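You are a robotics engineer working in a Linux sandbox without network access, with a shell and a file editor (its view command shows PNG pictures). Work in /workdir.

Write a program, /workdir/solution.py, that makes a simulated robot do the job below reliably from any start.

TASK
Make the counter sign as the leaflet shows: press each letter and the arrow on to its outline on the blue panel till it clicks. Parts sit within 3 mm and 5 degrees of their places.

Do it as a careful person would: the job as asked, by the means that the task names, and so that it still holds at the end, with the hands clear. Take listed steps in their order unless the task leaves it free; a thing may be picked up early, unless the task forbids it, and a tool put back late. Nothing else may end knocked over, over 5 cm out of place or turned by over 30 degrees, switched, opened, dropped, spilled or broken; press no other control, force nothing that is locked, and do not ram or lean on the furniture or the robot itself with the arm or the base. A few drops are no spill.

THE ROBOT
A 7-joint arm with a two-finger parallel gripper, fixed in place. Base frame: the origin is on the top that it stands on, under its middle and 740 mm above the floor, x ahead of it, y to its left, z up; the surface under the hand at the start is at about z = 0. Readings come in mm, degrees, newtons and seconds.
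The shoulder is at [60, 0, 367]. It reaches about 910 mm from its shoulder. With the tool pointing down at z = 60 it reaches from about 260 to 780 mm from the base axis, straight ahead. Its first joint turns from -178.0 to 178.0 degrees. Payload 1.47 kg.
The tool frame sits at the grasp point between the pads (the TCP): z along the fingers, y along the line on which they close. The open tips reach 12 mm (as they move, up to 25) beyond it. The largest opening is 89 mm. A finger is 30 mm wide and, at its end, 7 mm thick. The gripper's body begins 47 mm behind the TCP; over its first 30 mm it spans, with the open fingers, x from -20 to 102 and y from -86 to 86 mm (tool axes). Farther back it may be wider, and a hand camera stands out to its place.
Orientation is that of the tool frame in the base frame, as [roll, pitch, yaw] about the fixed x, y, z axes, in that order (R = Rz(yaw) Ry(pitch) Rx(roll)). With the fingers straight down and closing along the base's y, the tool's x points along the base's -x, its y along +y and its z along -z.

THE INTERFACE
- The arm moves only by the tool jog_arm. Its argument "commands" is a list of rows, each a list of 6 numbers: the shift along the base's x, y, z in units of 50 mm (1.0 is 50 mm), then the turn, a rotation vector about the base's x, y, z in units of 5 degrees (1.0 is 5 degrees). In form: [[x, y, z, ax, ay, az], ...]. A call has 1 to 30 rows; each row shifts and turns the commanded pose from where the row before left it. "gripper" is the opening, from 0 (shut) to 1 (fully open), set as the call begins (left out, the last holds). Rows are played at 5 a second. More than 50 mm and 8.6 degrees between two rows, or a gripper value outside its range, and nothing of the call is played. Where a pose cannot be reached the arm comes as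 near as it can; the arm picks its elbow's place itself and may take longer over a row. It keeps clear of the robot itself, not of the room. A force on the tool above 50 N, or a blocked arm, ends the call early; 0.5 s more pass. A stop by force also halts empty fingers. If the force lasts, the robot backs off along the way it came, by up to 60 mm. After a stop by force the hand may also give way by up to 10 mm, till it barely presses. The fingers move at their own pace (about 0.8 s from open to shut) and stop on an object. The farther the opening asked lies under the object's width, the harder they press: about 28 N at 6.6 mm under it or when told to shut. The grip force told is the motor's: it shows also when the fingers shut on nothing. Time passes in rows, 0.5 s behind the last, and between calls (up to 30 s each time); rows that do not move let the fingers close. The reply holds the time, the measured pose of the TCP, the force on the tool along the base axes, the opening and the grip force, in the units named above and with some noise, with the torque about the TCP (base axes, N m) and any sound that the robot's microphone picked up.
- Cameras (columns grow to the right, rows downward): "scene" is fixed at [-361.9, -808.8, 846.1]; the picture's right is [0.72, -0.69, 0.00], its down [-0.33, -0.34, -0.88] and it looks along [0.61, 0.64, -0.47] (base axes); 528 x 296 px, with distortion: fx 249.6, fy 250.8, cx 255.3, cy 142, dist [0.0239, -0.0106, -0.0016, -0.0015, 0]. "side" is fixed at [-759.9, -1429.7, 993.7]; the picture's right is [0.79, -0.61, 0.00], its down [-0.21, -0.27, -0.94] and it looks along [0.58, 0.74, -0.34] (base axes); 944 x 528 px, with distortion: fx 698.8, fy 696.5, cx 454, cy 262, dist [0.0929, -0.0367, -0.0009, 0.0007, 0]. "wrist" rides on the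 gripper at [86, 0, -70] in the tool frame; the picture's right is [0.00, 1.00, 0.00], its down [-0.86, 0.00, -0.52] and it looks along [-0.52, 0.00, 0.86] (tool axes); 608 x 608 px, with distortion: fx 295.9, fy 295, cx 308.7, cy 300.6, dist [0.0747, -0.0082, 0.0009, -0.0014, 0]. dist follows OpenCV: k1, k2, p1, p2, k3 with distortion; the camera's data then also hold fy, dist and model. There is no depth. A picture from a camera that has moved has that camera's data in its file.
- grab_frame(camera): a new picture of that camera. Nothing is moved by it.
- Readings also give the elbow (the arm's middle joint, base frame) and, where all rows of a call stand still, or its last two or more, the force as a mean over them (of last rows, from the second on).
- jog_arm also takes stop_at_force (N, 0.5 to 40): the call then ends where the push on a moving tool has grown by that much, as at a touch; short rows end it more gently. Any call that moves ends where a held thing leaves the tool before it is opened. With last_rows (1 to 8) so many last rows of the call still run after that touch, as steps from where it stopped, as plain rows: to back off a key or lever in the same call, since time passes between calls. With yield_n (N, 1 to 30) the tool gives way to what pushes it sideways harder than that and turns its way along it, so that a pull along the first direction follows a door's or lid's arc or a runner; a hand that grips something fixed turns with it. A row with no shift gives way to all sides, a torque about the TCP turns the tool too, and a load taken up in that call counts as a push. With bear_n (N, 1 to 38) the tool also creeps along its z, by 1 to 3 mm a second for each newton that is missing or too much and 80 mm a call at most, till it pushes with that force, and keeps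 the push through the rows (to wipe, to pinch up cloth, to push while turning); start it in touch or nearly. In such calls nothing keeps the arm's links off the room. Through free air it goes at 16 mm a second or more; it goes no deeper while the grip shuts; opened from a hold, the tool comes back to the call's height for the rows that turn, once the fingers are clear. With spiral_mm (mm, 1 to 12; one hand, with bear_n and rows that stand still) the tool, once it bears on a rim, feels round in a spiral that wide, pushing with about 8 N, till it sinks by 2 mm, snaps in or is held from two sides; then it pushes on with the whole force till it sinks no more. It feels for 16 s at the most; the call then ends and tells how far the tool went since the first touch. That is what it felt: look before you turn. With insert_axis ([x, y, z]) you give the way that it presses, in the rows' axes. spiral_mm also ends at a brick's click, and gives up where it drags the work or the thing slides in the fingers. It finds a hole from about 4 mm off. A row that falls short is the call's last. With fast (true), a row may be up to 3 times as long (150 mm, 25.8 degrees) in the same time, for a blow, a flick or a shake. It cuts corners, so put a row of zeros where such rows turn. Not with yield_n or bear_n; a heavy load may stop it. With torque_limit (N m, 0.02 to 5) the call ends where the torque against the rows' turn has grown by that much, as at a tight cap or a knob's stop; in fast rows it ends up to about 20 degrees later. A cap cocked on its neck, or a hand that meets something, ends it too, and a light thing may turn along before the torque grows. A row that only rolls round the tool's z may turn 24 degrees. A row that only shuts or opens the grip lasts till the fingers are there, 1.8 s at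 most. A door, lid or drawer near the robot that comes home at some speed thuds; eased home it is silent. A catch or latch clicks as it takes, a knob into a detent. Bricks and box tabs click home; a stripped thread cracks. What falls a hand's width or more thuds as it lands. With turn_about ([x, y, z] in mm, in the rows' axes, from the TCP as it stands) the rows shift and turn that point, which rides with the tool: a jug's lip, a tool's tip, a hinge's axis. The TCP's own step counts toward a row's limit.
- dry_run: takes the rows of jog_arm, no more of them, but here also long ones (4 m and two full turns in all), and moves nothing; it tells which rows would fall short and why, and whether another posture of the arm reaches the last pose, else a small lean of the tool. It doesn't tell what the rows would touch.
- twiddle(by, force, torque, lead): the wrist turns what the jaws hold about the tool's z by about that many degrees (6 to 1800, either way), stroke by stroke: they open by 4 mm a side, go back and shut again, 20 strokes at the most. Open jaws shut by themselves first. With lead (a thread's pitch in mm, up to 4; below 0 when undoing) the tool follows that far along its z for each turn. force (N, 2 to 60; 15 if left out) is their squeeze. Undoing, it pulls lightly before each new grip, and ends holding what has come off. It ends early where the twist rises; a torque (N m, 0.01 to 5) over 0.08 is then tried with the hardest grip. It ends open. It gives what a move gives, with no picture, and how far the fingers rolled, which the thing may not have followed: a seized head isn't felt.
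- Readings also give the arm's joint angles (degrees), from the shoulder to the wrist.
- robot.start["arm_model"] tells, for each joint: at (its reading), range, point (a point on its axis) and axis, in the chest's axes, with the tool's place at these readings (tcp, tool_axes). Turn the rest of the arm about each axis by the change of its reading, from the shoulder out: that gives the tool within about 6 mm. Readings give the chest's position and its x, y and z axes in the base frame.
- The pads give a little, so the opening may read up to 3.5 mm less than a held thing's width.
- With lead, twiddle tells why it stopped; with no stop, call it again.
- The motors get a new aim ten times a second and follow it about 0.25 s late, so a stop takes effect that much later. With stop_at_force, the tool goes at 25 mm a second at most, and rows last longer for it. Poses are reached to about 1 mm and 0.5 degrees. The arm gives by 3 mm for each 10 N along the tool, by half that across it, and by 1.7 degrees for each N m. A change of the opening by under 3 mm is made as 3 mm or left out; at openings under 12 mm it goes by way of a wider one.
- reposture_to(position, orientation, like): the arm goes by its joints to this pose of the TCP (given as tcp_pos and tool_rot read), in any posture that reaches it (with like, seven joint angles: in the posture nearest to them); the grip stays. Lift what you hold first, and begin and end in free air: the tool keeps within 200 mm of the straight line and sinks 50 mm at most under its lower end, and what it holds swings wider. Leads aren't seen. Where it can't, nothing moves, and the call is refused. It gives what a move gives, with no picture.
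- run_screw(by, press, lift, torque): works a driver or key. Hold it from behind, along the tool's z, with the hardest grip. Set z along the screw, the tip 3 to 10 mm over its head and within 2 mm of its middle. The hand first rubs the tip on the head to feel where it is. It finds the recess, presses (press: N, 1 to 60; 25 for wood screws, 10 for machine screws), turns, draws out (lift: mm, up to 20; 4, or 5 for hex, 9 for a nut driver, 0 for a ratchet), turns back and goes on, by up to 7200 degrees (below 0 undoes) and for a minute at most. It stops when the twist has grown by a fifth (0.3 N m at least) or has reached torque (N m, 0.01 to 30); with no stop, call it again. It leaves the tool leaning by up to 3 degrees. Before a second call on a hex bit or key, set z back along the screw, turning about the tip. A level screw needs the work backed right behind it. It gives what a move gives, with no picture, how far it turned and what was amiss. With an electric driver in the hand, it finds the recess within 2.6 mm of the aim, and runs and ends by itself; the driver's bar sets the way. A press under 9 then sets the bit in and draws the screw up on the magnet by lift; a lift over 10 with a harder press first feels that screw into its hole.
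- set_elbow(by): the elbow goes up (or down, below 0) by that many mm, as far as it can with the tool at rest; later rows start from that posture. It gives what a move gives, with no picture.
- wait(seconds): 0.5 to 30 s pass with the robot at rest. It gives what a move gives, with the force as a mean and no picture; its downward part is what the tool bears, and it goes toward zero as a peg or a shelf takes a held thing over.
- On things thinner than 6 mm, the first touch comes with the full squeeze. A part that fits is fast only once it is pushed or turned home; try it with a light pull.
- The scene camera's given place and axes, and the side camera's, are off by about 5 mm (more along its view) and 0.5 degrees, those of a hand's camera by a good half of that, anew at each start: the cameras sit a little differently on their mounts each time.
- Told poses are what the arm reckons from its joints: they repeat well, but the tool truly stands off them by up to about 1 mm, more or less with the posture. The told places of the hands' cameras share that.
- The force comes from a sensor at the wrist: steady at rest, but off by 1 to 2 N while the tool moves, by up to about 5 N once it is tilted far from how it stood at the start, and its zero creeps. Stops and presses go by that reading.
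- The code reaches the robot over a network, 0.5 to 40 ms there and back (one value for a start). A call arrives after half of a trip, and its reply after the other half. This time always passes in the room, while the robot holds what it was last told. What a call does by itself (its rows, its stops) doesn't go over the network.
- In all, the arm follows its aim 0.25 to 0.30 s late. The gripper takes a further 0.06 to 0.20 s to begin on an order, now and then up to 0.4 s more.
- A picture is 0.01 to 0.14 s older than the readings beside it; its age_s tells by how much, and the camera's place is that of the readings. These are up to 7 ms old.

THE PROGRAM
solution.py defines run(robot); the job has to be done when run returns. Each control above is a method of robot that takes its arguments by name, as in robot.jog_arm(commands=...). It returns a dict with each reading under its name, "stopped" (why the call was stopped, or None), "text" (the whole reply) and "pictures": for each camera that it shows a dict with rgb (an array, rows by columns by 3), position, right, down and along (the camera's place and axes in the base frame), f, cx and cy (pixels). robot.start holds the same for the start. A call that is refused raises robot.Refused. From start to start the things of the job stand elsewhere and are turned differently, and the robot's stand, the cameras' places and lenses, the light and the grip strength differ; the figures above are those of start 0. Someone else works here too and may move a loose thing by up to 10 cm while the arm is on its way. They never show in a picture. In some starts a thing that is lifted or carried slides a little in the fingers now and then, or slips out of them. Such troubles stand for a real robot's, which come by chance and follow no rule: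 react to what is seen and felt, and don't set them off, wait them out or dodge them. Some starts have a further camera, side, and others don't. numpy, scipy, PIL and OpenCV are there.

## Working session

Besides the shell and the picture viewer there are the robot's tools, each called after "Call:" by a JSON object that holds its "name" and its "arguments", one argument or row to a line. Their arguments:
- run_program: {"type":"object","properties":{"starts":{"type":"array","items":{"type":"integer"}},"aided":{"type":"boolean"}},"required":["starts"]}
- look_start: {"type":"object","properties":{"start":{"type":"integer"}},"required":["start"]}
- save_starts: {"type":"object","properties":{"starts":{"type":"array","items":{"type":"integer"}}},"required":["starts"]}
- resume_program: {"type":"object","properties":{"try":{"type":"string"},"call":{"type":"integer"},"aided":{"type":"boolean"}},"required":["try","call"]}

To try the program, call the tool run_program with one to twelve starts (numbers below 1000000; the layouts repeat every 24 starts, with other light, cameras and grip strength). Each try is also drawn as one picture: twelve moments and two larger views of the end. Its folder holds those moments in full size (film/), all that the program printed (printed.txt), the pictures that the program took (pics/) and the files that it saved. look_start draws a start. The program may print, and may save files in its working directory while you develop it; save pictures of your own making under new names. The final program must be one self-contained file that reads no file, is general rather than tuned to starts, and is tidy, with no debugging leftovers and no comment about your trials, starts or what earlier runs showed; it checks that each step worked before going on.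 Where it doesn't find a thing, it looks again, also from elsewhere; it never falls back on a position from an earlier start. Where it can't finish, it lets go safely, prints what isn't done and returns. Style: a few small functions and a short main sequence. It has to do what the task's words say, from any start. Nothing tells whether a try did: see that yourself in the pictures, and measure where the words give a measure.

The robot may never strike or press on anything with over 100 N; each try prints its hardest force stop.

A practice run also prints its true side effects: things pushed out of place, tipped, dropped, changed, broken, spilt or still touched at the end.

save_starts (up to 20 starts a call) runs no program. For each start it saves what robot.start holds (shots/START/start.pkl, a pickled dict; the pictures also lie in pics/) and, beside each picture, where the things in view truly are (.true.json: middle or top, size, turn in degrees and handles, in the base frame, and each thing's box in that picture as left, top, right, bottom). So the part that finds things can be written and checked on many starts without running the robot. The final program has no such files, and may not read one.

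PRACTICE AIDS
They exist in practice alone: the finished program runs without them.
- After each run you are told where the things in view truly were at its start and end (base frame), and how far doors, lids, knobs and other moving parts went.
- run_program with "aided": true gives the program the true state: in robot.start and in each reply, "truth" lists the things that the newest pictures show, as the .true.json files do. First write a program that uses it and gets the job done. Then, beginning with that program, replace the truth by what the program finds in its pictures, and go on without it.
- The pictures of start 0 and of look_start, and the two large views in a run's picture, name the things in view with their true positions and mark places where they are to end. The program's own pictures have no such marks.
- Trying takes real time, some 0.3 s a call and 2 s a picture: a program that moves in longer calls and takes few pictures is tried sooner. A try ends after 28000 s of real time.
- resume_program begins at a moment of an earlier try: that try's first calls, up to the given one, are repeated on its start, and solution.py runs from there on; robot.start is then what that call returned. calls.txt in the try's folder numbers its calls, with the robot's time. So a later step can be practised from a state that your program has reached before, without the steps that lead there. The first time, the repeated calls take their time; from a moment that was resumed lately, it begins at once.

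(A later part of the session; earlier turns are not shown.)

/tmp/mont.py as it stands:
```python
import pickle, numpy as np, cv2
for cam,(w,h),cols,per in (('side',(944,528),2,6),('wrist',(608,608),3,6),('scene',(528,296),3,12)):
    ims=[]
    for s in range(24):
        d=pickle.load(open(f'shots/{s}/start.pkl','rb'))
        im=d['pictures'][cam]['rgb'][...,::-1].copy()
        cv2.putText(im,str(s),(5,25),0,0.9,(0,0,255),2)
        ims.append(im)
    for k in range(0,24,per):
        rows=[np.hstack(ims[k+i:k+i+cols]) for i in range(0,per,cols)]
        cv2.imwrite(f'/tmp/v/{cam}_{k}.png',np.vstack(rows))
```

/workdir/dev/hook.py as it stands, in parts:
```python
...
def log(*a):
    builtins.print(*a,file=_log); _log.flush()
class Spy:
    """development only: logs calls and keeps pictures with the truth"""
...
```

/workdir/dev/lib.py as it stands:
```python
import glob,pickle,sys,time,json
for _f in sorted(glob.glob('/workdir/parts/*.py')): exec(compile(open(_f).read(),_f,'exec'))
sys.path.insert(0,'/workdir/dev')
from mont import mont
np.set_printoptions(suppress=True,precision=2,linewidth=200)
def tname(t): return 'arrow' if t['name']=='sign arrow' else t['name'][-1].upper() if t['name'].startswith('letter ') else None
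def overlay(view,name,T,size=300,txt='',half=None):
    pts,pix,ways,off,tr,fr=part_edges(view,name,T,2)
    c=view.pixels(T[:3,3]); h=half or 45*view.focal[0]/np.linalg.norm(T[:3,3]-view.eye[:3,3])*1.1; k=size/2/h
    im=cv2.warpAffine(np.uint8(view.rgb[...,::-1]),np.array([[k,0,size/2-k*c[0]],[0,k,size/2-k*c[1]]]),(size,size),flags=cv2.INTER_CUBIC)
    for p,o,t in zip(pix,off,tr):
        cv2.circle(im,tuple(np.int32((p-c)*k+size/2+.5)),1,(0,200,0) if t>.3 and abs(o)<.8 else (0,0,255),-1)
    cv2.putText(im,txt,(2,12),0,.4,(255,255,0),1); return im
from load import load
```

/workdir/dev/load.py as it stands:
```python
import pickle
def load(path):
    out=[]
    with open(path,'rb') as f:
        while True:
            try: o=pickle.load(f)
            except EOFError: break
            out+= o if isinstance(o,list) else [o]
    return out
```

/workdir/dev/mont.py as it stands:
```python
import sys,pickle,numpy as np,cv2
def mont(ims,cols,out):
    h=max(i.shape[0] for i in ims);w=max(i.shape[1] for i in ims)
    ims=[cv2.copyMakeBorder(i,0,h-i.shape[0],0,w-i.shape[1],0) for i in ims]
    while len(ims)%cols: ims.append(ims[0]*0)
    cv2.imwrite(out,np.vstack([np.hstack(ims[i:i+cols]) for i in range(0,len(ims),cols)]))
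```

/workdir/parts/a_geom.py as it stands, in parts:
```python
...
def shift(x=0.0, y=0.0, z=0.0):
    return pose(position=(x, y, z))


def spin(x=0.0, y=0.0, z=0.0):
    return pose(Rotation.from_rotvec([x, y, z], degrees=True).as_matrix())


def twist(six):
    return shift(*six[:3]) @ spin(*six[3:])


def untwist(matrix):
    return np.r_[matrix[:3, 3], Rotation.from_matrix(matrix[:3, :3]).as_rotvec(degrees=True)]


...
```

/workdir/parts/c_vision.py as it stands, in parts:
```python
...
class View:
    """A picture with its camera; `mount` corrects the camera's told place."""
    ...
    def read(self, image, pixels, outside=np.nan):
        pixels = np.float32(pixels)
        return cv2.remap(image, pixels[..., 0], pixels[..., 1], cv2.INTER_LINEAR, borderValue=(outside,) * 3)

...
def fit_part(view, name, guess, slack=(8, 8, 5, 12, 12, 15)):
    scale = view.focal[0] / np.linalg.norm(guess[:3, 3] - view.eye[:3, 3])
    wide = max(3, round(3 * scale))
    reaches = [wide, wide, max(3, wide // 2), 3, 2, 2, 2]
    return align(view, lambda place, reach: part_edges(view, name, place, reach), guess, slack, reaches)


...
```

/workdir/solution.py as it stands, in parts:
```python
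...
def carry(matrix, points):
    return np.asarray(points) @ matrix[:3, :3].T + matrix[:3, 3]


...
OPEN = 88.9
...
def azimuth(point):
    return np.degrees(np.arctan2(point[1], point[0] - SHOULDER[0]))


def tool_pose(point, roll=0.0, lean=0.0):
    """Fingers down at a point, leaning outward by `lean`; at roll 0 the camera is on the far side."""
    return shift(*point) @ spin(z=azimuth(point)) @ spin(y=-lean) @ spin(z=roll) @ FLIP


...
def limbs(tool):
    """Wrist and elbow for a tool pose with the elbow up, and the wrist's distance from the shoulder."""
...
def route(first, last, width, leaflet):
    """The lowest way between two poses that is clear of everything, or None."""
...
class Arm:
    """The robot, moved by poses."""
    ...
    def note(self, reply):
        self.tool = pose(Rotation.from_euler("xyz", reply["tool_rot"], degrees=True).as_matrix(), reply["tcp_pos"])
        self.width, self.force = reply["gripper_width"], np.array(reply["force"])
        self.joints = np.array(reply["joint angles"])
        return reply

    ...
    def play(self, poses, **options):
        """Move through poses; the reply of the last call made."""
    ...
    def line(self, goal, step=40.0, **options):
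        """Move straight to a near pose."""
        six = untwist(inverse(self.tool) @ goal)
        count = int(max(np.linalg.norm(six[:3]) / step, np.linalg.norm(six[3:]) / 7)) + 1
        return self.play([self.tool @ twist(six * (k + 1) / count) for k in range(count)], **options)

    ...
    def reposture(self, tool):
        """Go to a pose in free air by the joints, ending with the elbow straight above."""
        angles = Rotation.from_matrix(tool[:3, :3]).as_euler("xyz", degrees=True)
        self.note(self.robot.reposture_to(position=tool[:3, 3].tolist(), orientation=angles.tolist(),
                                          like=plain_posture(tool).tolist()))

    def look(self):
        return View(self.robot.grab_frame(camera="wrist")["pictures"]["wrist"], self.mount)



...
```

```bash
cd /workdir && for s in 24 48; do sed -E "s/ q=\[[^]]*\]//; s/ mean force.*\]//; s/'size'.*'yaw'/yaw/; s/'name': //" runs/008_start$s/log.txt | grep -v grab | cut -c1-260 | tail -n +12; echo; done
```

```text
mount [-0.38  1.65  1.65 -0.02  0.44 -0.42  0.11  1.45  1.78  0.09 -0.01  0.82] rms 0.2561399346284381
[ 287.43 -191.28   13.78    0.06   -0.08  -96.18] {'blue sign panel', 'centre': [286.0, -191.0, 9.0], yaw: -97.0, 'tilt': 0, 'foot_top_z': [0.0, 18.0]}
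strains 0.46131012355947165 0.375451669021466
  [10] repo {} t=17.6 p=[255.4, 87.4, 104.2] r=[179.8, 0.1, 27.2] F=[0.0, -0.1, -0.2] M=[0.01, 0.0, 0.0] w=88.9/0.1 
  [11] jog_ {'commands': 1, 'gripper': 0.76} t=18.9 p=[256.1, 88.2, 105.2] r=[-179.9, -0.4, 26.7] F=[0.0, 0.1, -0.2] M=[-0.01, 0.0, 0.0] w=67.9/0.0 
  [12] jog_ {'commands': 1, 'gripper': 0.76} t=19.7 p=[256.2, 88.2, 105.2] r=[-179.9, -0.4, 26.7] F=[0.1, 0.1, -0.2] M=[-0.02, 0.01, 0.0] w=67.9/0.1
P [ 247.43   81.59   18.09   -0.51   -0.95 -152.35] 0.7995166064709366 [{'letter p', 'centre': [247.0, 83.0, 17.0], yaw: -153.0, 'tilt': 0, 'foot_top_z': [9.0, 25.0]}]
  [14] jog_ {'commands': 2} t=20.7 p=[256.4, 85.7, 58.8] r=[179.9, 0.3, 27.7] F=[-0.1, 0.0, 0.0] M=[0.0, -0.02, 0.01] w=67.9/0.1 
  [15] jog_ {'commands': 5, 'stop_at_force': 6} t=22.3 p=[256.2, 86.5, 34.7] r=[-179.8, -0.1, 27.8] F=[0.1, 0.1, -0.1] M=[-0.01, 0.01, 0.01] w=67.9/0.0 
off [ 0.05 -0.28 -0.2   0.2   0.1  -0.16]
  [16] jog_ {'commands': 1, 'gripper': 0.0} t=24.0 p=[256.0, 86.5, 34.7] r=[-179.9, 0.0, 27.8] F=[0.1, 0.1, 0.0] M=[-0.01, 0.02, 0.01] w=51.9/27.6
  [17] jog_ {'commands': 4} t=25.3 p=[255.7, 86.2, 84.7] r=[-179.9, 0.0, 27.8] F=[-0.1, 0.1, -0.4] M=[-0.01, -0.02, 0.0] w=51.9/27.9 
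P held [ 246.22   80.17   67.81   -1.76   -0.55 -152.13] 0.6923308491098263 [{'letter p', 'centre': [246.0, 81.0, 67.0], yaw: -153.0, 'tilt': 0, 'foot_top_z': [59.0, 75.0]}] [-10.8   -0.88  17.15   2.12   0.28 179.93]
  [19] jog_ {'commands': 10} t=28.0 p=[338.5, -90.0, 78.6] r=[-179.8, -1.2, 83.7] F=[0.0, 0.1, -0.3] M=[-0.01, -0.01, 0.0] w=51.9/28.1 
P held [ 338.37 -101.34   61.92    0.29   -0.13  -96.14] 0.7471007271372253 [{'letter p', 'centre': [337.0, -100.0, 61.0], yaw: -97.0, 'tilt': 1, 'foot_top_z': [52.0, 69.0]}] [-11.32  -1.01  16.67   1.71   0.72 179.83]
panel [ 288.52 -191.7    13.74    0.08   -0.13  -96.21] 0.6152962143409775 rel [ 0.79 -0.12 40.13  0.13  0.14  0.07]
  [21] jog_ {'commands': 1} t=28.8 p=[339.0, -89.1, 47.8] r=[-179.9, -1.2, 83.6] F=[-0.1, 0.1, -0.2] M=[-0.01, -0.02, 0.01] w=51.9/27.6 
P held [ 338.68 -100.3    31.08    0.34   -0.3   -96.25] 0.8129069105233019 [{'letter p', 'centre': [338.0, -99.0, 30.0], yaw: -97.0, 'tilt': 1, 'foot_top_z': [22.0, 38.0]}] [-11.19  -0.79  16.72   1.81   0.78 179.84]
panel [ 288.35 -191.71   13.86    0.1    -0.17  -96.2 ] 0.46053986517821 rel [-0.3   0.22  9.16  0.23  0.08 -0.05]
  [23] jog_ {'commands': 1} t=29.6 p=[338.6, -89.0, 47.5] r=[-179.8, -1.2, 83.6] F=[-0.1, 0.1, -0.2] M=[-0.01, -0.02, 0.0] w=51.9/28.6 
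  [24] wait {'seconds': 0.5} t=30.6 p=[338.7, -89.1, 47.6] r=[-179.8, -1.2, 83.6] F=[0.0, 0.0, -0.1] M=[0.0, 0.0, 0.01] w=51.9/27.9
  [25] jog_ {'commands': 12, 'stop_at_force': 4} t=33.3 p=[338.8, -89.6, 39.1] r=[-179.2, -1.0, 83.6] F=[0.1, -0.2, 0.7] M=[-0.03, -0.01, 0.01] w=51.9/27.8 stopped in row 11: the force on the tool changed by as much as was asked; the commanded pose now lies on
height [ 0.27 -0.16  0.49 -0.47 -0.12 -0.03]
  [26] jog_ {'commands': 3} t=34.5 p=[339.0, -89.6, 39.0] r=[-179.3, -0.9, 83.6] F=[-0.3, 0.3, 3.1] M=[-0.09, -0.01, 0.0] w=51.9/27.4
[{'letter p', 'centre': [337.0, -100.0, 22.0], yaw: -97.0, 'tilt': 1, 'foot_top_z': [13.0, 30.0]}]
height [ 0.28  0.07  0.41 -0.37 -0.22 -0.04]
  [28] jog_ {'commands': 3} t=35.7 p=[339.3, -89.6, 38.8] r=[-179.5, -0.7, 83.6] F=[-1.0, 0.0, 8.6] M=[-0.17, -0.05, 0.01] w=51.9/27.6
height [ 0.31  0.43  0.25 -0.17 -0.42 -0.04]
  [29] jog_ {'commands': 3} t=36.8 p=[339.2, -89.7, 38.8] r=[-179.6, -0.8, 83.6] F=[-2.4, 0.3, 12.7] M=[-0.29, -0.03, 0.02] w=51.9/27.5
height [ 0.39  0.37  0.23 -0.07 -0.32 -0.04]
  [30] jog_ {'commands': 3} t=38.0 p=[339.2, -90.0, 38.5] r=[-179.7, -1.0, 83.6] F=[-3.7, 0.2, 17.3] M=[-0.15, -0.04, 0.02] w=51.9/27.7
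height [ 0.63  0.43 -0.1   0.03 -0.12 -0.04]
  [31] jog_ {'commands': 3} t=39.1 p=[339.2, -90.0, 38.3] r=[-179.7, -1.1, 83.6] F=[-4.6, 0.7, 21.2] M=[-0.1, -0.01, 0.03] w=51.9/28.3
height [ 0.6   0.43 -0.32  0.03 -0.02 -0.04]
  [32] jog_ {'commands': 3} t=40.3 p=[339.2, -90.0, 38.0] r=[-179.6, -1.1, 83.6] F=[-5.0, 1.0, 23.5] M=[-0.08, 0.03, 0.04] w=51.9/27.5
[{'letter p', 'centre': [338.0, -100.0, 21.0], yaw: -97.0, 'tilt': 1, 'foot_top_z': [13.0, 30.0]}]
height [ 0.6   0.4  -0.63 -0.07 -0.02 -0.04]
  [34] jog_ {'commands': 3} t=41.5 p=[339.1, -89.8, 37.4] r=[-179.6, -1.1, 83.6] F=[-5.5, 1.4, 25.7] M=[-0.08, 0.04, 0.05] w=51.9/28.1
height [ 0.41  0.27 -1.23 -0.07 -0.02 -0.04]
  [35] jog_ {'commands': 3} t=42.6 p=[339.2, -89.8, 37.1] r=[-179.5, -1.4, 83.6] F=[-6.7, 0.9, 30.0] M=[0.08, 0.11, 0.06] w=51.9/27.9
height [ 0.31  0.34 -1.59 -0.17  0.28 -0.04]
  [36] jog_ {'commands': 3} t=43.7 p=[339.0, -89.7, 36.3] r=[-179.5, -1.4, 83.5] F=[0.1, -0.4, 0.2] M=[0.05, -0.01, 0.0] w=51.9/28.1 | stops so far: 1, the hardest at 50 N | stopped in row 3: the force on the tool passed its limit at 50 N (the readings are fro
height [ 0.23  0.11 -2.38 -0.17  0.28 -0.14]
  [37] jog_ {'commands': 3} t=44.9 p=[339.1, -89.7, 35.7] r=[-179.5, -1.5, 83.5] F=[-1.4, -0.1, 7.2] M=[0.06, 0.03, 0.01] w=51.9/27.8 | stops so far: 1, the hardest at 50 N
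height [ 0.19  0.21 -3.   -0.17  0.38 -0.14]
  [38] jog_ {'commands': 3} t=46.0 p=[339.1, -89.7, 35.4] r=[-179.6, -1.5, 83.5] F=[-2.3, 0.6, 10.5] M=[0.0, -0.03, 0.01] w=51.9/27.7 | stops so far: 1, the hardest at 50 N
height [ 0.19  0.24 -3.3  -0.07  0.38 -0.14]
  [39] jog_ {'commands': 3} t=47.2 p=[339.0, -89.7, 35.2] r=[-179.8, -1.3, 83.5] F=[-4.2, 1.5, 16.8] M=[-0.05, -0.1, 0.01] w=51.9/28.3 | stops so far: 1, the hardest at 50 N
height [ 0.26  0.2  -3.46  0.13  0.18 -0.15]
  [40] jog_ {'commands': 3} t=48.3 p=[339.0, -89.7, 35.2] r=[-179.9, -1.3, 83.5] F=[-4.9, 1.8, 20.2] M=[-0.06, -0.04, 0.02] w=51.9/27.9 | stops so far: 1, the hardest at 50 N
height [ 0.26  0.22 -3.46  0.23  0.18 -0.15]
  [41] jog_ {'commands': 3} t=49.5 p=[339.1, -89.7, 35.3] r=[-179.9, -1.2, 83.5] F=[-5.9, 2.3, 23.1] M=[-0.17, -0.15, 0.02] w=51.9/28.3 | stops so far: 1, the hardest at 50 N
height [ 0.28  0.32 -3.34  0.23  0.08 -0.15]
  [42] jog_ {'commands': 3} t=50.6 p=[339.1, -89.6, 35.3] r=[180.0, -1.1, 83.5] F=[-7.1, 2.6, 28.8] M=[-0.19, -0.06, 0.02] w=51.9/27.9 | stops so far: 1, the hardest at 50 N
height [ 0.21  0.34 -3.32  0.33 -0.02 -0.15]
  [43] jog_ {'commands': 3} t=51.8 p=[339.1, -89.6, 35.3] r=[-179.9, -1.0, 83.5] F=[-9.7, 1.9, 31.6] M=[-0.26, -0.24, -0.01] w=51.9/28.2 | stops so far: 1, the hardest at 50 N
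[{'letter p', 'centre': [338.0, -100.0, 21.0], yaw: -97.0, 'tilt': 3, 'foot_top_z': [12.0, 30.0]}]
  [45] jog_ {'commands': 1, 'gripper': 0.7} t=54.4 p=[338.9, -89.3, 35.9] r=[180.0, -1.0, 83.5] F=[0.0, 0.0, -0.2] M=[0.0, 0.01, 0.0] w=62.4/0.0 | stops so far: 1, the hardest at 50 N
  [46] jog_ {'commands': 2} t=55.4 p=[338.9, -90.0, 84.9] r=[-179.6, -1.2, 83.5] F=[-0.4, 0.1, 0.0] M=[-0.01, -0.05, 0.01] w=62.4/0.1 stops so far: 1, the hardest at 50 N
rel [ 0.02  0.02  1.27 -0.02 -0.38 -0.14] 0.7948344285628556 0.6819246963029042 [{'letter p', 'centre': [338.0, -100.0, 21.0], yaw: -97.0, 'tilt': 0, 'foot_top_z': [13.0, 29.0]}]

mount [ 1.58  0.68 -0.63  0.08  0.39 -0.17 -1.4   0.88 -0.04 -0.01  0.01  0.5 ] rms 0.24329837766007262
[ 287.05 -189.72   11.96    0.01    0.01  -96.5 ] {'blue sign panel', 'centre': [286.0, -191.0, 9.0], yaw: -97.0, 'tilt': 0, 'foot_top_z': [0.0, 18.0]}
strains 0.46131012355947165 0.36715631624170963
  [10] repo {} t=17.9 p=[255.9, 87.7, 104.4] r=[179.8, -0.2, 26.9] F=[0.0, -0.1, 0.2] M=[0.02, -0.01, 0.0] w=88.8/0.0 
  [11] jog_ {'commands': 1, 'gripper': 0.76} t=19.2 p=[256.0, 87.5, 104.3] r=[-179.7, 0.1, 26.9] F=[0.1, -0.1, 0.2] M=[0.01, 0.02, 0.0] w=68.0/0.0 
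  [12] jog_ {'commands': 1, 'gripper': 0.76} t=20.1 p=[256.0, 87.5, 104.3] r=[-179.7, 0.1, 26.9] F=[0.1, 0.2, 0.0] M=[-0.03, 0.02, 0.0] w=68.0/0.1
P [ 247.11   83.08   16.7    -1.61   -0.69 -152.81] 0.8468303100616352 [{'letter p', 'centre': [247.0, 83.0, 17.0], yaw: -153.0, 'tilt': 0, 'foot_top_z': [9.0, 25.0]}]
  [14] jog_ {'commands': 2} t=21.2 p=[256.0, 87.3, 59.7] r=[179.9, 0.2, 27.4] F=[0.3, -0.2, 0.4] M=[0.04, 0.04, 0.0] w=68.0/0.1 
  [15] jog_ {'commands': 6, 'stop_at_force': 6} t=23.0 p=[256.2, 88.2, 34.7] r=[179.9, 0.1, 27.4] F=[0.1, 0.1, 0.0] M=[-0.01, 0.02, 0.01] w=68.0/0.0 
off [ 0.42 -0.4  -0.2  -0.1  -0.1  -0.22]
  [16] jog_ {'commands': 1, 'gripper': 0.0} t=24.8 p=[256.0, 88.1, 34.7] r=[179.9, 0.2, 27.4] F=[0.0, 0.0, 0.2] M=[-0.01, 0.01, 0.0] w=52.0/27.6
  [17] jog_ {'commands': 4} t=26.3 p=[255.6, 87.6, 84.2] r=[180.0, 0.0, 27.3] F=[0.1, -0.1, -0.8] M=[0.02, 0.01, 0.0] w=52.0/27.9 
P held [ 245.62   82.58   65.67   -1.51   -0.55 -152.42] 0.8072959196796247 [{'letter p', 'centre': [246.0, 83.0, 67.0], yaw: -153.0, 'tilt': 0, 'foot_top_z': [59.0, 75.0]}] [-10.79   0.21  18.76   1.83   0.2  179.72]
  [19] jog_ {'commands': 10} t=29.1 p=[338.6, -88.4, 80.0] r=[-179.7, -1.3, 83.0] F=[0.1, 0.1, 0.0] M=[-0.02, 0.02, 0.0] w=52.0/27.0 
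P held [338.15 -99.47  60.93   0.16   0.46 -96.59] 0.7867096494217999 [{'letter p', 'centre': [337.0, -99.0, 62.0], yaw: -97.0, 'tilt': 1, 'foot_top_z': [53.0, 71.0]}] [-11.18  -0.9   18.99   1.45   0.14 179.59]
panel [ 287.71 -190.07   12.14   -0.07   -0.    -96.52] 0.5902863935238213 rel [ 0.3  -0.21 40.9  -0.17  0.43 -0.07]
  [21] jog_ {'commands': 1} t=30.0 p=[339.4, -87.6, 47.5] r=[179.9, -0.9, 83.1] F=[0.0, 0.2, -0.9] M=[-0.02, 0.0, 0.01] w=52.0/27.4 
P held [339.12 -98.73  28.39   0.1   -0.19 -96.57] 0.8693715160337474 [{'letter p', 'centre': [338.0, -99.0, 30.0], yaw: -97.0, 'tilt': 1, 'foot_top_z': [21.0, 38.0]}] [-11.07  -0.93  19.12   1.48   0.13 179.66]
panel [ 287.95 -189.96   12.16   -0.08    0.01  -96.52] 0.4042121777109064 rel [-0.44  0.47  8.35  0.24  0.   -0.05]
  [23] jog_ {'commands': 1} t=30.9 p=[338.8, -87.9, 48.3] r=[-180.0, -0.9, 83.1] F=[-0.1, 0.1, -0.1] M=[-0.02, -0.01, 0.0] w=52.0/27.2 
  [24] wait {'seconds': 0.5} t=31.9 p=[339.0, -87.8, 48.3] r=[179.9, -0.9, 83.1] F=[0.2, 0.1, -0.1] M=[-0.01, 0.03, 0.0] w=52.0/27.6
  [25] jog_ {'commands': 12, 'stop_at_force': 4} t=34.3 p=[338.2, -88.4, 41.5] r=[-180.0, -0.9, 83.1] F=[0.0, -0.8, -0.1] M=[-0.01, 0.02, 0.02] w=52.0/27.8 stopped in row 9: the force on the tool changed by as much as was asked; the commanded pose now lies on 
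height [ 0.49 -0.66  2.35  0.14  0.   -0.04]
  [26] jog_ {'commands': 3} t=35.5 p=[338.4, -88.6, 41.2] r=[-180.0, -0.8, 83.1] F=[-1.4, -2.5, 3.6] M=[-0.06, 0.06, 0.05] w=52.0/27.5
[{'letter p', 'centre': [337.0, -100.0, 24.0], yaw: -97.0, 'tilt': 1, 'foot_top_z': [15.0, 32.0]}]
height [ 0.7  -0.44  2.07  0.14 -0.1  -0.04]
  [28] jog_ {'commands': 3} t=36.8 p=[338.6, -88.9, 39.5] r=[-180.0, -0.7, 83.2] F=[-1.3, -3.1, 0.9] M=[-0.07, 0.02, 0.06] w=52.0/27.8
height [ 1.   -0.19  0.39  0.14 -0.2   0.06]
  [29] jog_ {'commands': 3} t=38.0 p=[338.8, -88.8, 39.0] r=[-179.9, -0.4, 83.1] F=[-1.2, -2.2, 6.2] M=[-0.24, 0.04, 0.05] w=52.0/27.1
height [ 0.98 -0.05 -0.06  0.04 -0.49 -0.04]
  [30] jog_ {'commands': 3} t=39.2 p=[339.1, -88.9, 39.0] r=[-180.0, -0.4, 83.1] F=[-2.1, -1.8, 10.3] M=[-0.31, 0.04, 0.05] w=52.0/27.8
height [ 1.05  0.29 -0.05  0.14 -0.5  -0.04]
  [31] jog_ {'commands': 3} t=40.4 p=[339.1, -88.9, 38.9] r=[-180.0, -0.4, 83.1] F=[-3.0, -1.6, 14.0] M=[-0.3, 0.09, 0.06] w=52.0/27.6
height [ 1.05  0.29 -0.15  0.14 -0.5  -0.04]
  [32] jog_ {'commands': 3} t=41.6 p=[339.1, -88.9, 38.6] r=[-180.0, -0.6, 83.2] F=[-3.7, 0.2, 19.4] M=[-0.21, 0.06, 0.02] w=52.0/28.3
[{'letter p', 'centre': [338.0, -100.0, 21.0], yaw: -97.0, 'tilt': 0, 'foot_top_z': [13.0, 29.0]}]
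height [ 0.98  0.31 -0.49  0.14 -0.3   0.06]
  [34] jog_ {'commands': 3} t=42.9 p=[339.1, -88.9, 38.4] r=[-180.0, -0.6, 83.2] F=[-4.3, -0.2, 22.9] M=[-0.14, 0.12, 0.04] w=52.0/28.1
height [ 0.98  0.31 -0.69  0.14 -0.3   0.06]
  [35] jog_ {'commands': 3} t=44.1 p=[339.0, -88.8, 37.8] r=[-180.0, -0.7, 83.3] F=[-4.6, 0.1, 25.2] M=[-0.17, 0.15, 0.08] w=52.0/28.2
height [ 0.85  0.22 -1.31  0.14 -0.2   0.16]
  [36] jog_ {'commands': 3} t=45.3 p=[339.0, -89.1, 37.2] r=[-179.9, -1.0, 83.3] F=[-5.4, -0.3, 28.2] M=[-0.03, 0.14, 0.08] w=52.0/27.5 | heard: snap
height [ 1.05  0.22 -1.97  0.04  0.11  0.16]
  [37] jog_ {'commands': 3} t=46.5 p=[338.6, -89.0, 36.5] r=[-179.9, -1.0, 83.2] F=[-6.6, -1.4, 31.9] M=[0.05, 0.22, 0.09] w=52.0/27.9
height [ 1.   -0.21 -2.67  0.04  0.11  0.06]
  [38] jog_ {'commands': 3} t=47.7 p=[338.7, -88.8, 35.1] r=[-179.9, -0.9, 83.2] F=[-6.8, -1.7, 31.6] M=[0.03, 0.2, 0.07] w=52.0/28.2
height [ 0.82 -0.13 -4.05  0.04  0.01  0.06]
  [39] jog_ {'commands': 3} t=49.2 p=[338.5, -88.2, 35.0] r=[-180.0, -0.2, 83.3] F=[-0.4, -0.1, 0.3] M=[0.0, 0.04, 0.03] w=52.0/28.3 | stops so far: 1, the hardest at 50 N | stopped in row 3: the force on the tool passed its limit at 50 N (the readings are fro
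height [ 0.48 -0.34 -4.01  0.14 -0.7   0.16]
  [40] jog_ {'commands': 3} t=50.5 p=[338.5, -88.2, 35.0] r=[-180.0, -0.2, 83.3] F=[-0.8, 0.3, 4.2] M=[-0.02, 0.09, 0.05] w=52.0/27.4 | stops so far: 1, the hardest at 50 N
height [ 0.48 -0.34 -4.01  0.14 -0.7   0.16]
  [41] jog_ {'commands': 3} t=51.7 p=[338.5, -88.2, 34.9] r=[-180.0, -0.2, 83.3] F=[-2.2, 0.7, 11.4] M=[0.01, 0.16, 0.05] w=52.0/27.5 | stops so far: 1, the hardest at 50 N
height [ 0.48 -0.34 -4.11  0.14 -0.7   0.16]
  [42] jog_ {'commands': 3} t=52.9 p=[338.5, -88.2, 34.9] r=[-180.0, -0.2, 83.3] F=[-2.6, 0.8, 14.9] M=[0.01, 0.2, 0.04] w=52.0/27.3 | stops so far: 1, the hardest at 50 N
height [ 0.48 -0.34 -4.11  0.14 -0.7   0.16]
  [43] jog_ {'commands': 3} t=54.1 p=[338.5, -88.2, 34.9] r=[-180.0, -0.2, 83.3] F=[-4.7, 2.9, 22.1] M=[-0.16, 0.31, 0.08] w=52.0/27.9 | stops so far: 1, the hardest at 50 N
[{'letter p', 'centre': [337.0, -100.0, 20.0], yaw: -97.0, 'tilt': 0, 'foot_top_z': [12.0, 28.0]}]
  [45] jog_ {'commands': 1, 'gripper': 0.7} t=55.8 p=[338.4, -88.2, 34.9] r=[-180.0, -0.1, 83.3] F=[0.2, 0.0, -0.1] M=[0.0, 0.02, 0.0] w=62.0/0.0 | stops so far: 1, the hardest at 50 N
  [46] jog_ {'commands': 2} t=56.8 p=[338.0, -88.5, 88.2] r=[-180.0, -0.1, 83.3] F=[0.3, 0.0, 0.4] M=[0.0, 0.05, 0.01] w=62.0/0.1 stops so far: 1, the hardest at 50 N
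rel [ 0.38  0.12 -0.79  0.19 -0.27 -0.01] 0.8685747607745996 0.6609271936722004 [{'letter p', 'centre': [337.0, -100.0, 20.0], yaw: -97.0, 'tilt': 0, 'foot_top_z': [12.0, 28.0]}]
```

```bash
cd /workdir && grep -h "stopped in" runs/008_start48/log.txt | sed -E 's/.*stopped in/stopped in/' ; head -11 runs/008_start24/log.txt | cut -c1-200; cat > /tmp/v.py <<'EOF'
exec(open('/workdir/dev/lib.py').read())
S=load('/workdir/runs/008_start24/shots.pkl'); M=twist([0.5,0.85,3.2,-0.03,0.02,0.09]); ims=[]
for sh in S[4:]:
    t=[t for t in sh['truth'] if t['name']=='letter p'][0]; v=View(sh['pic'],M)
    L,m=fit_part(v,'P',shift(*t['centre'])@spin(z=t['yaw'])); print(sh['n'],untwist(L),round(m,2),t['centre'],t['yaw'],t['tilt'])
    v.rgb=np.clip(v.rgb*1.5,0,255); ims.append(overlay(v,'P',L,500,str(sh['n'])))
mont(ims[:4]+ims[-2:],3,'/tmp/m.png')
EOF
python3 /tmp/v.py
```

```text
stopped in row 9: the force on the tool changed by as much as was asked; the commanded pose now lies on the row's line, as far along as the tool got
stopped in row 3: the force on the tool passed its limit at 50 N (the readings are from after the stop); the commanded pose is now the measured one
  [1] jog_ {'commands': 1} t=0.8 p=[396.4, -189.2, 380.3] r=[180.0, 0.1, 179.9] F=[0.0, 0.1, -0.1] M=[-0.01, 0.0, 0.0] w=88.9/0.1 q=[-49, -19, 17, 126, 6, 72, 146] 
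  [2] repo {} t=4.4 p=[458.6, -185.7, 379.6] r=[-179.8, -11.9, -25.1] F=[-0.1, 0.1, 0.1] M=[0.0, -0.01, 0.0] w=88.9/0.0 q=[-25, -16, 0, 128, 0, 56, 0] 
  [3] grab
0.40215351668995647
  [4] jog_ {'commands': 16} t=8.4 p=[299.9, -179.5, 192.6] r=[179.8, -0.2, -140.1] F=[-0.1, -0.2, 0.0] M=[0.03, -0.02, 0.01] w=88.9/0.1 q=[-46, -20, 11, 161, 6, 39, 99] 
  [5] grab
panel [ 286.28 -193.64   14.61   -0.1    -0.05  -96.74] 0.9327127619622684
0.5624999999999999
  [6] jog_ {'commands': 13} t=11.6 p=[292.1, -196.4, 157.1] r=[-179.9, 15.0, -40.2] F=[-0.2, -0.3, 0.3] M=[0.04, -0.01, -0.01] w=88.9/0.1 q=[-38, -2, -2, 149, 0, 48, 0] 
  [7] grab
panel [ 289.68 -192.26   13.55    0.08   -0.09  -96.8 ] 0.9093427086588444
13 [ 247.19   82.03   16.55   -0.49   -0.67 -153.03] 0.8 [247.0, 83.0, 17.0] -153.0 0
18 [ 245.95   80.44   66.1    -1.87   -0.38 -152.8 ] 0.69 [246.0, 81.0, 67.0] -153.0 0
20 [ 338.01 -101.36   60.22    0.19   -0.04  -96.78] 0.75 [337.0, -100.0, 61.0] -97.0 1
22 [ 338.32 -100.34   29.36    0.23   -0.18  -96.93] 0.81 [338.0, -99.0, 30.0] -97.0 1
27 [ 338.18 -101.35   20.73   -0.26   -0.06  -96.84] 0.85 [337.0, -100.0, 22.0] -97.0 1
33 [ 338.31 -101.32   20.32   -1.58   -1.65  -96.98] 0.86 [338.0, -100.0, 21.0] -97.0 1
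44 [ 338.41 -101.32   20.58   -2.84   -3.18  -96.74] 0.84 [338.0, -100.0, 21.0] -97.0 3
47 [ 338.26 -100.71   21.21   -0.27   -0.29  -97.03] 0.79 [338.0, -100.0, 21.0] -97.0 0
```

View /tmp/m.png

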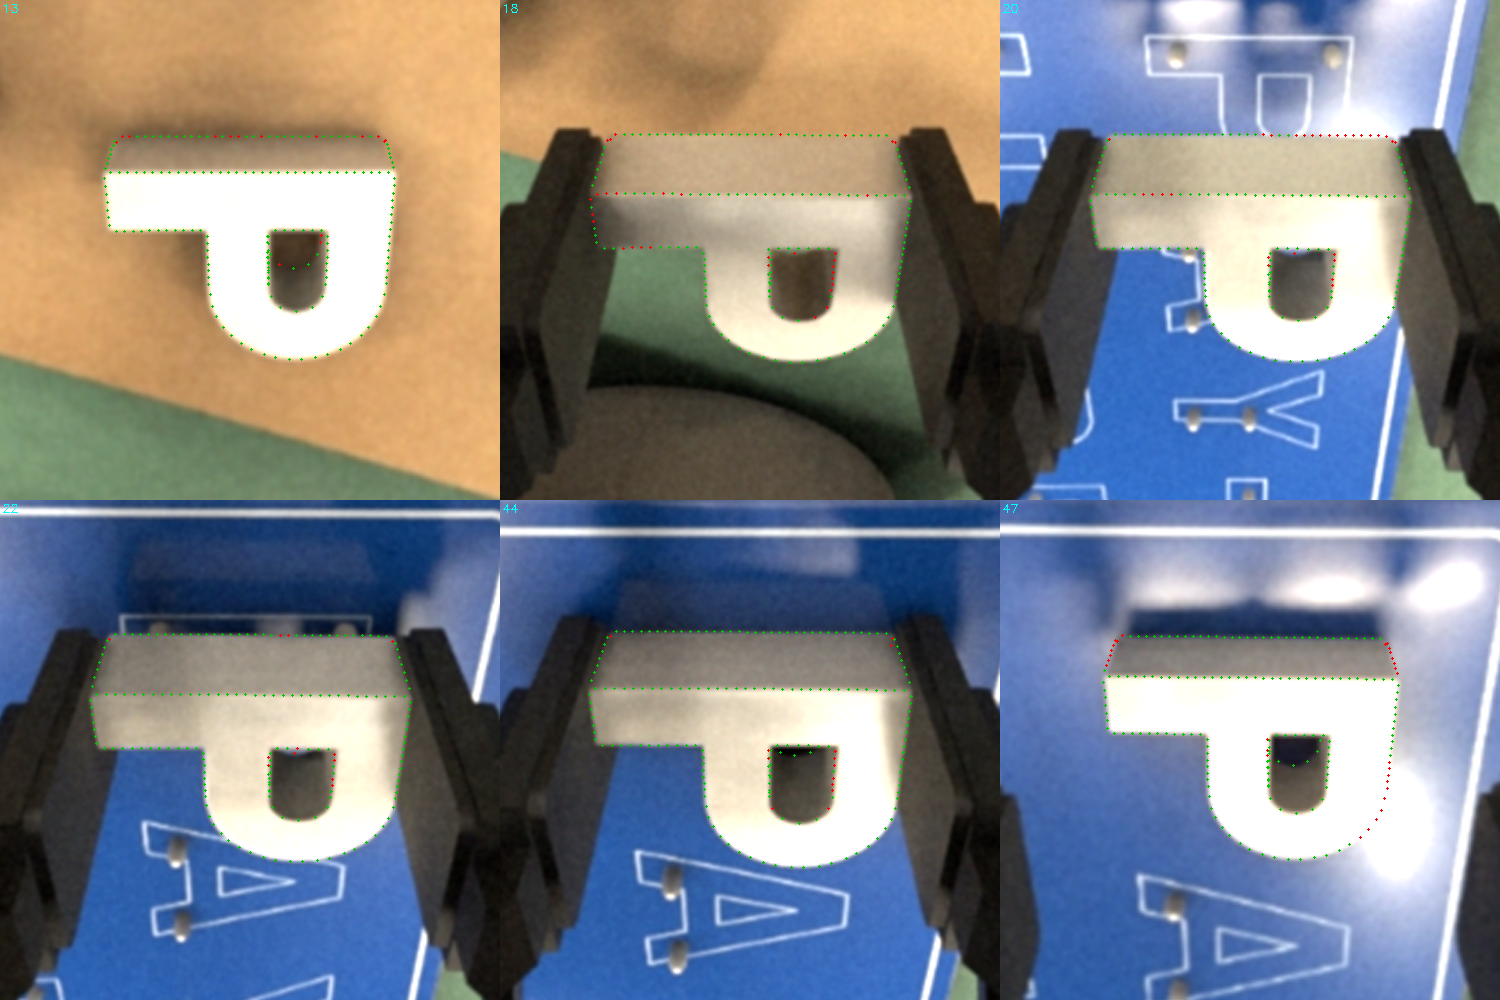

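```bash
cd /workdir && cat > dev/e3.py <<'EOF'
def run(robot):
    robot=Spy(robot); arm=Arm(robot)
    arm.line(shift(z=380-arm.tool[2,3])@arm.tool)
    az=(-72,-24,24,72) if azimuth(arm.tool[:3,3])<0 else (72,24,-24,-72)
    for i,a in enumerate(az):
        T=tool_pose(carry(spin(z=a),[460,0,380])+(60,0,0),0,24)
        arm.reposture(T)
        arm.look()
    T=tool_pose(carry(spin(z=0),[330,0,380])+(60,0,0),120,0)
    r=arm.play(route(arm.tool,T,OPEN,None)); log(r.keys(),r['elbow'],limbs(T)[1])
    r=arm.note(robot.set_elbow(by=200)); log(r['elbow'])
    r=arm.play(route(arm.tool,tool_pose(carry(spin(z=30),[500,0,380])+(60,0,0),-120,0),OPEN,None)); log(r['elbow'],limbs(arm.tool)[1])
    r=arm.note(robot.set_elbow(by=200)); log(r['elbow'])
EOF
cat parts/*.py dev/hook.py dev/e3.py > solution.py
```

```text
(no output)
```

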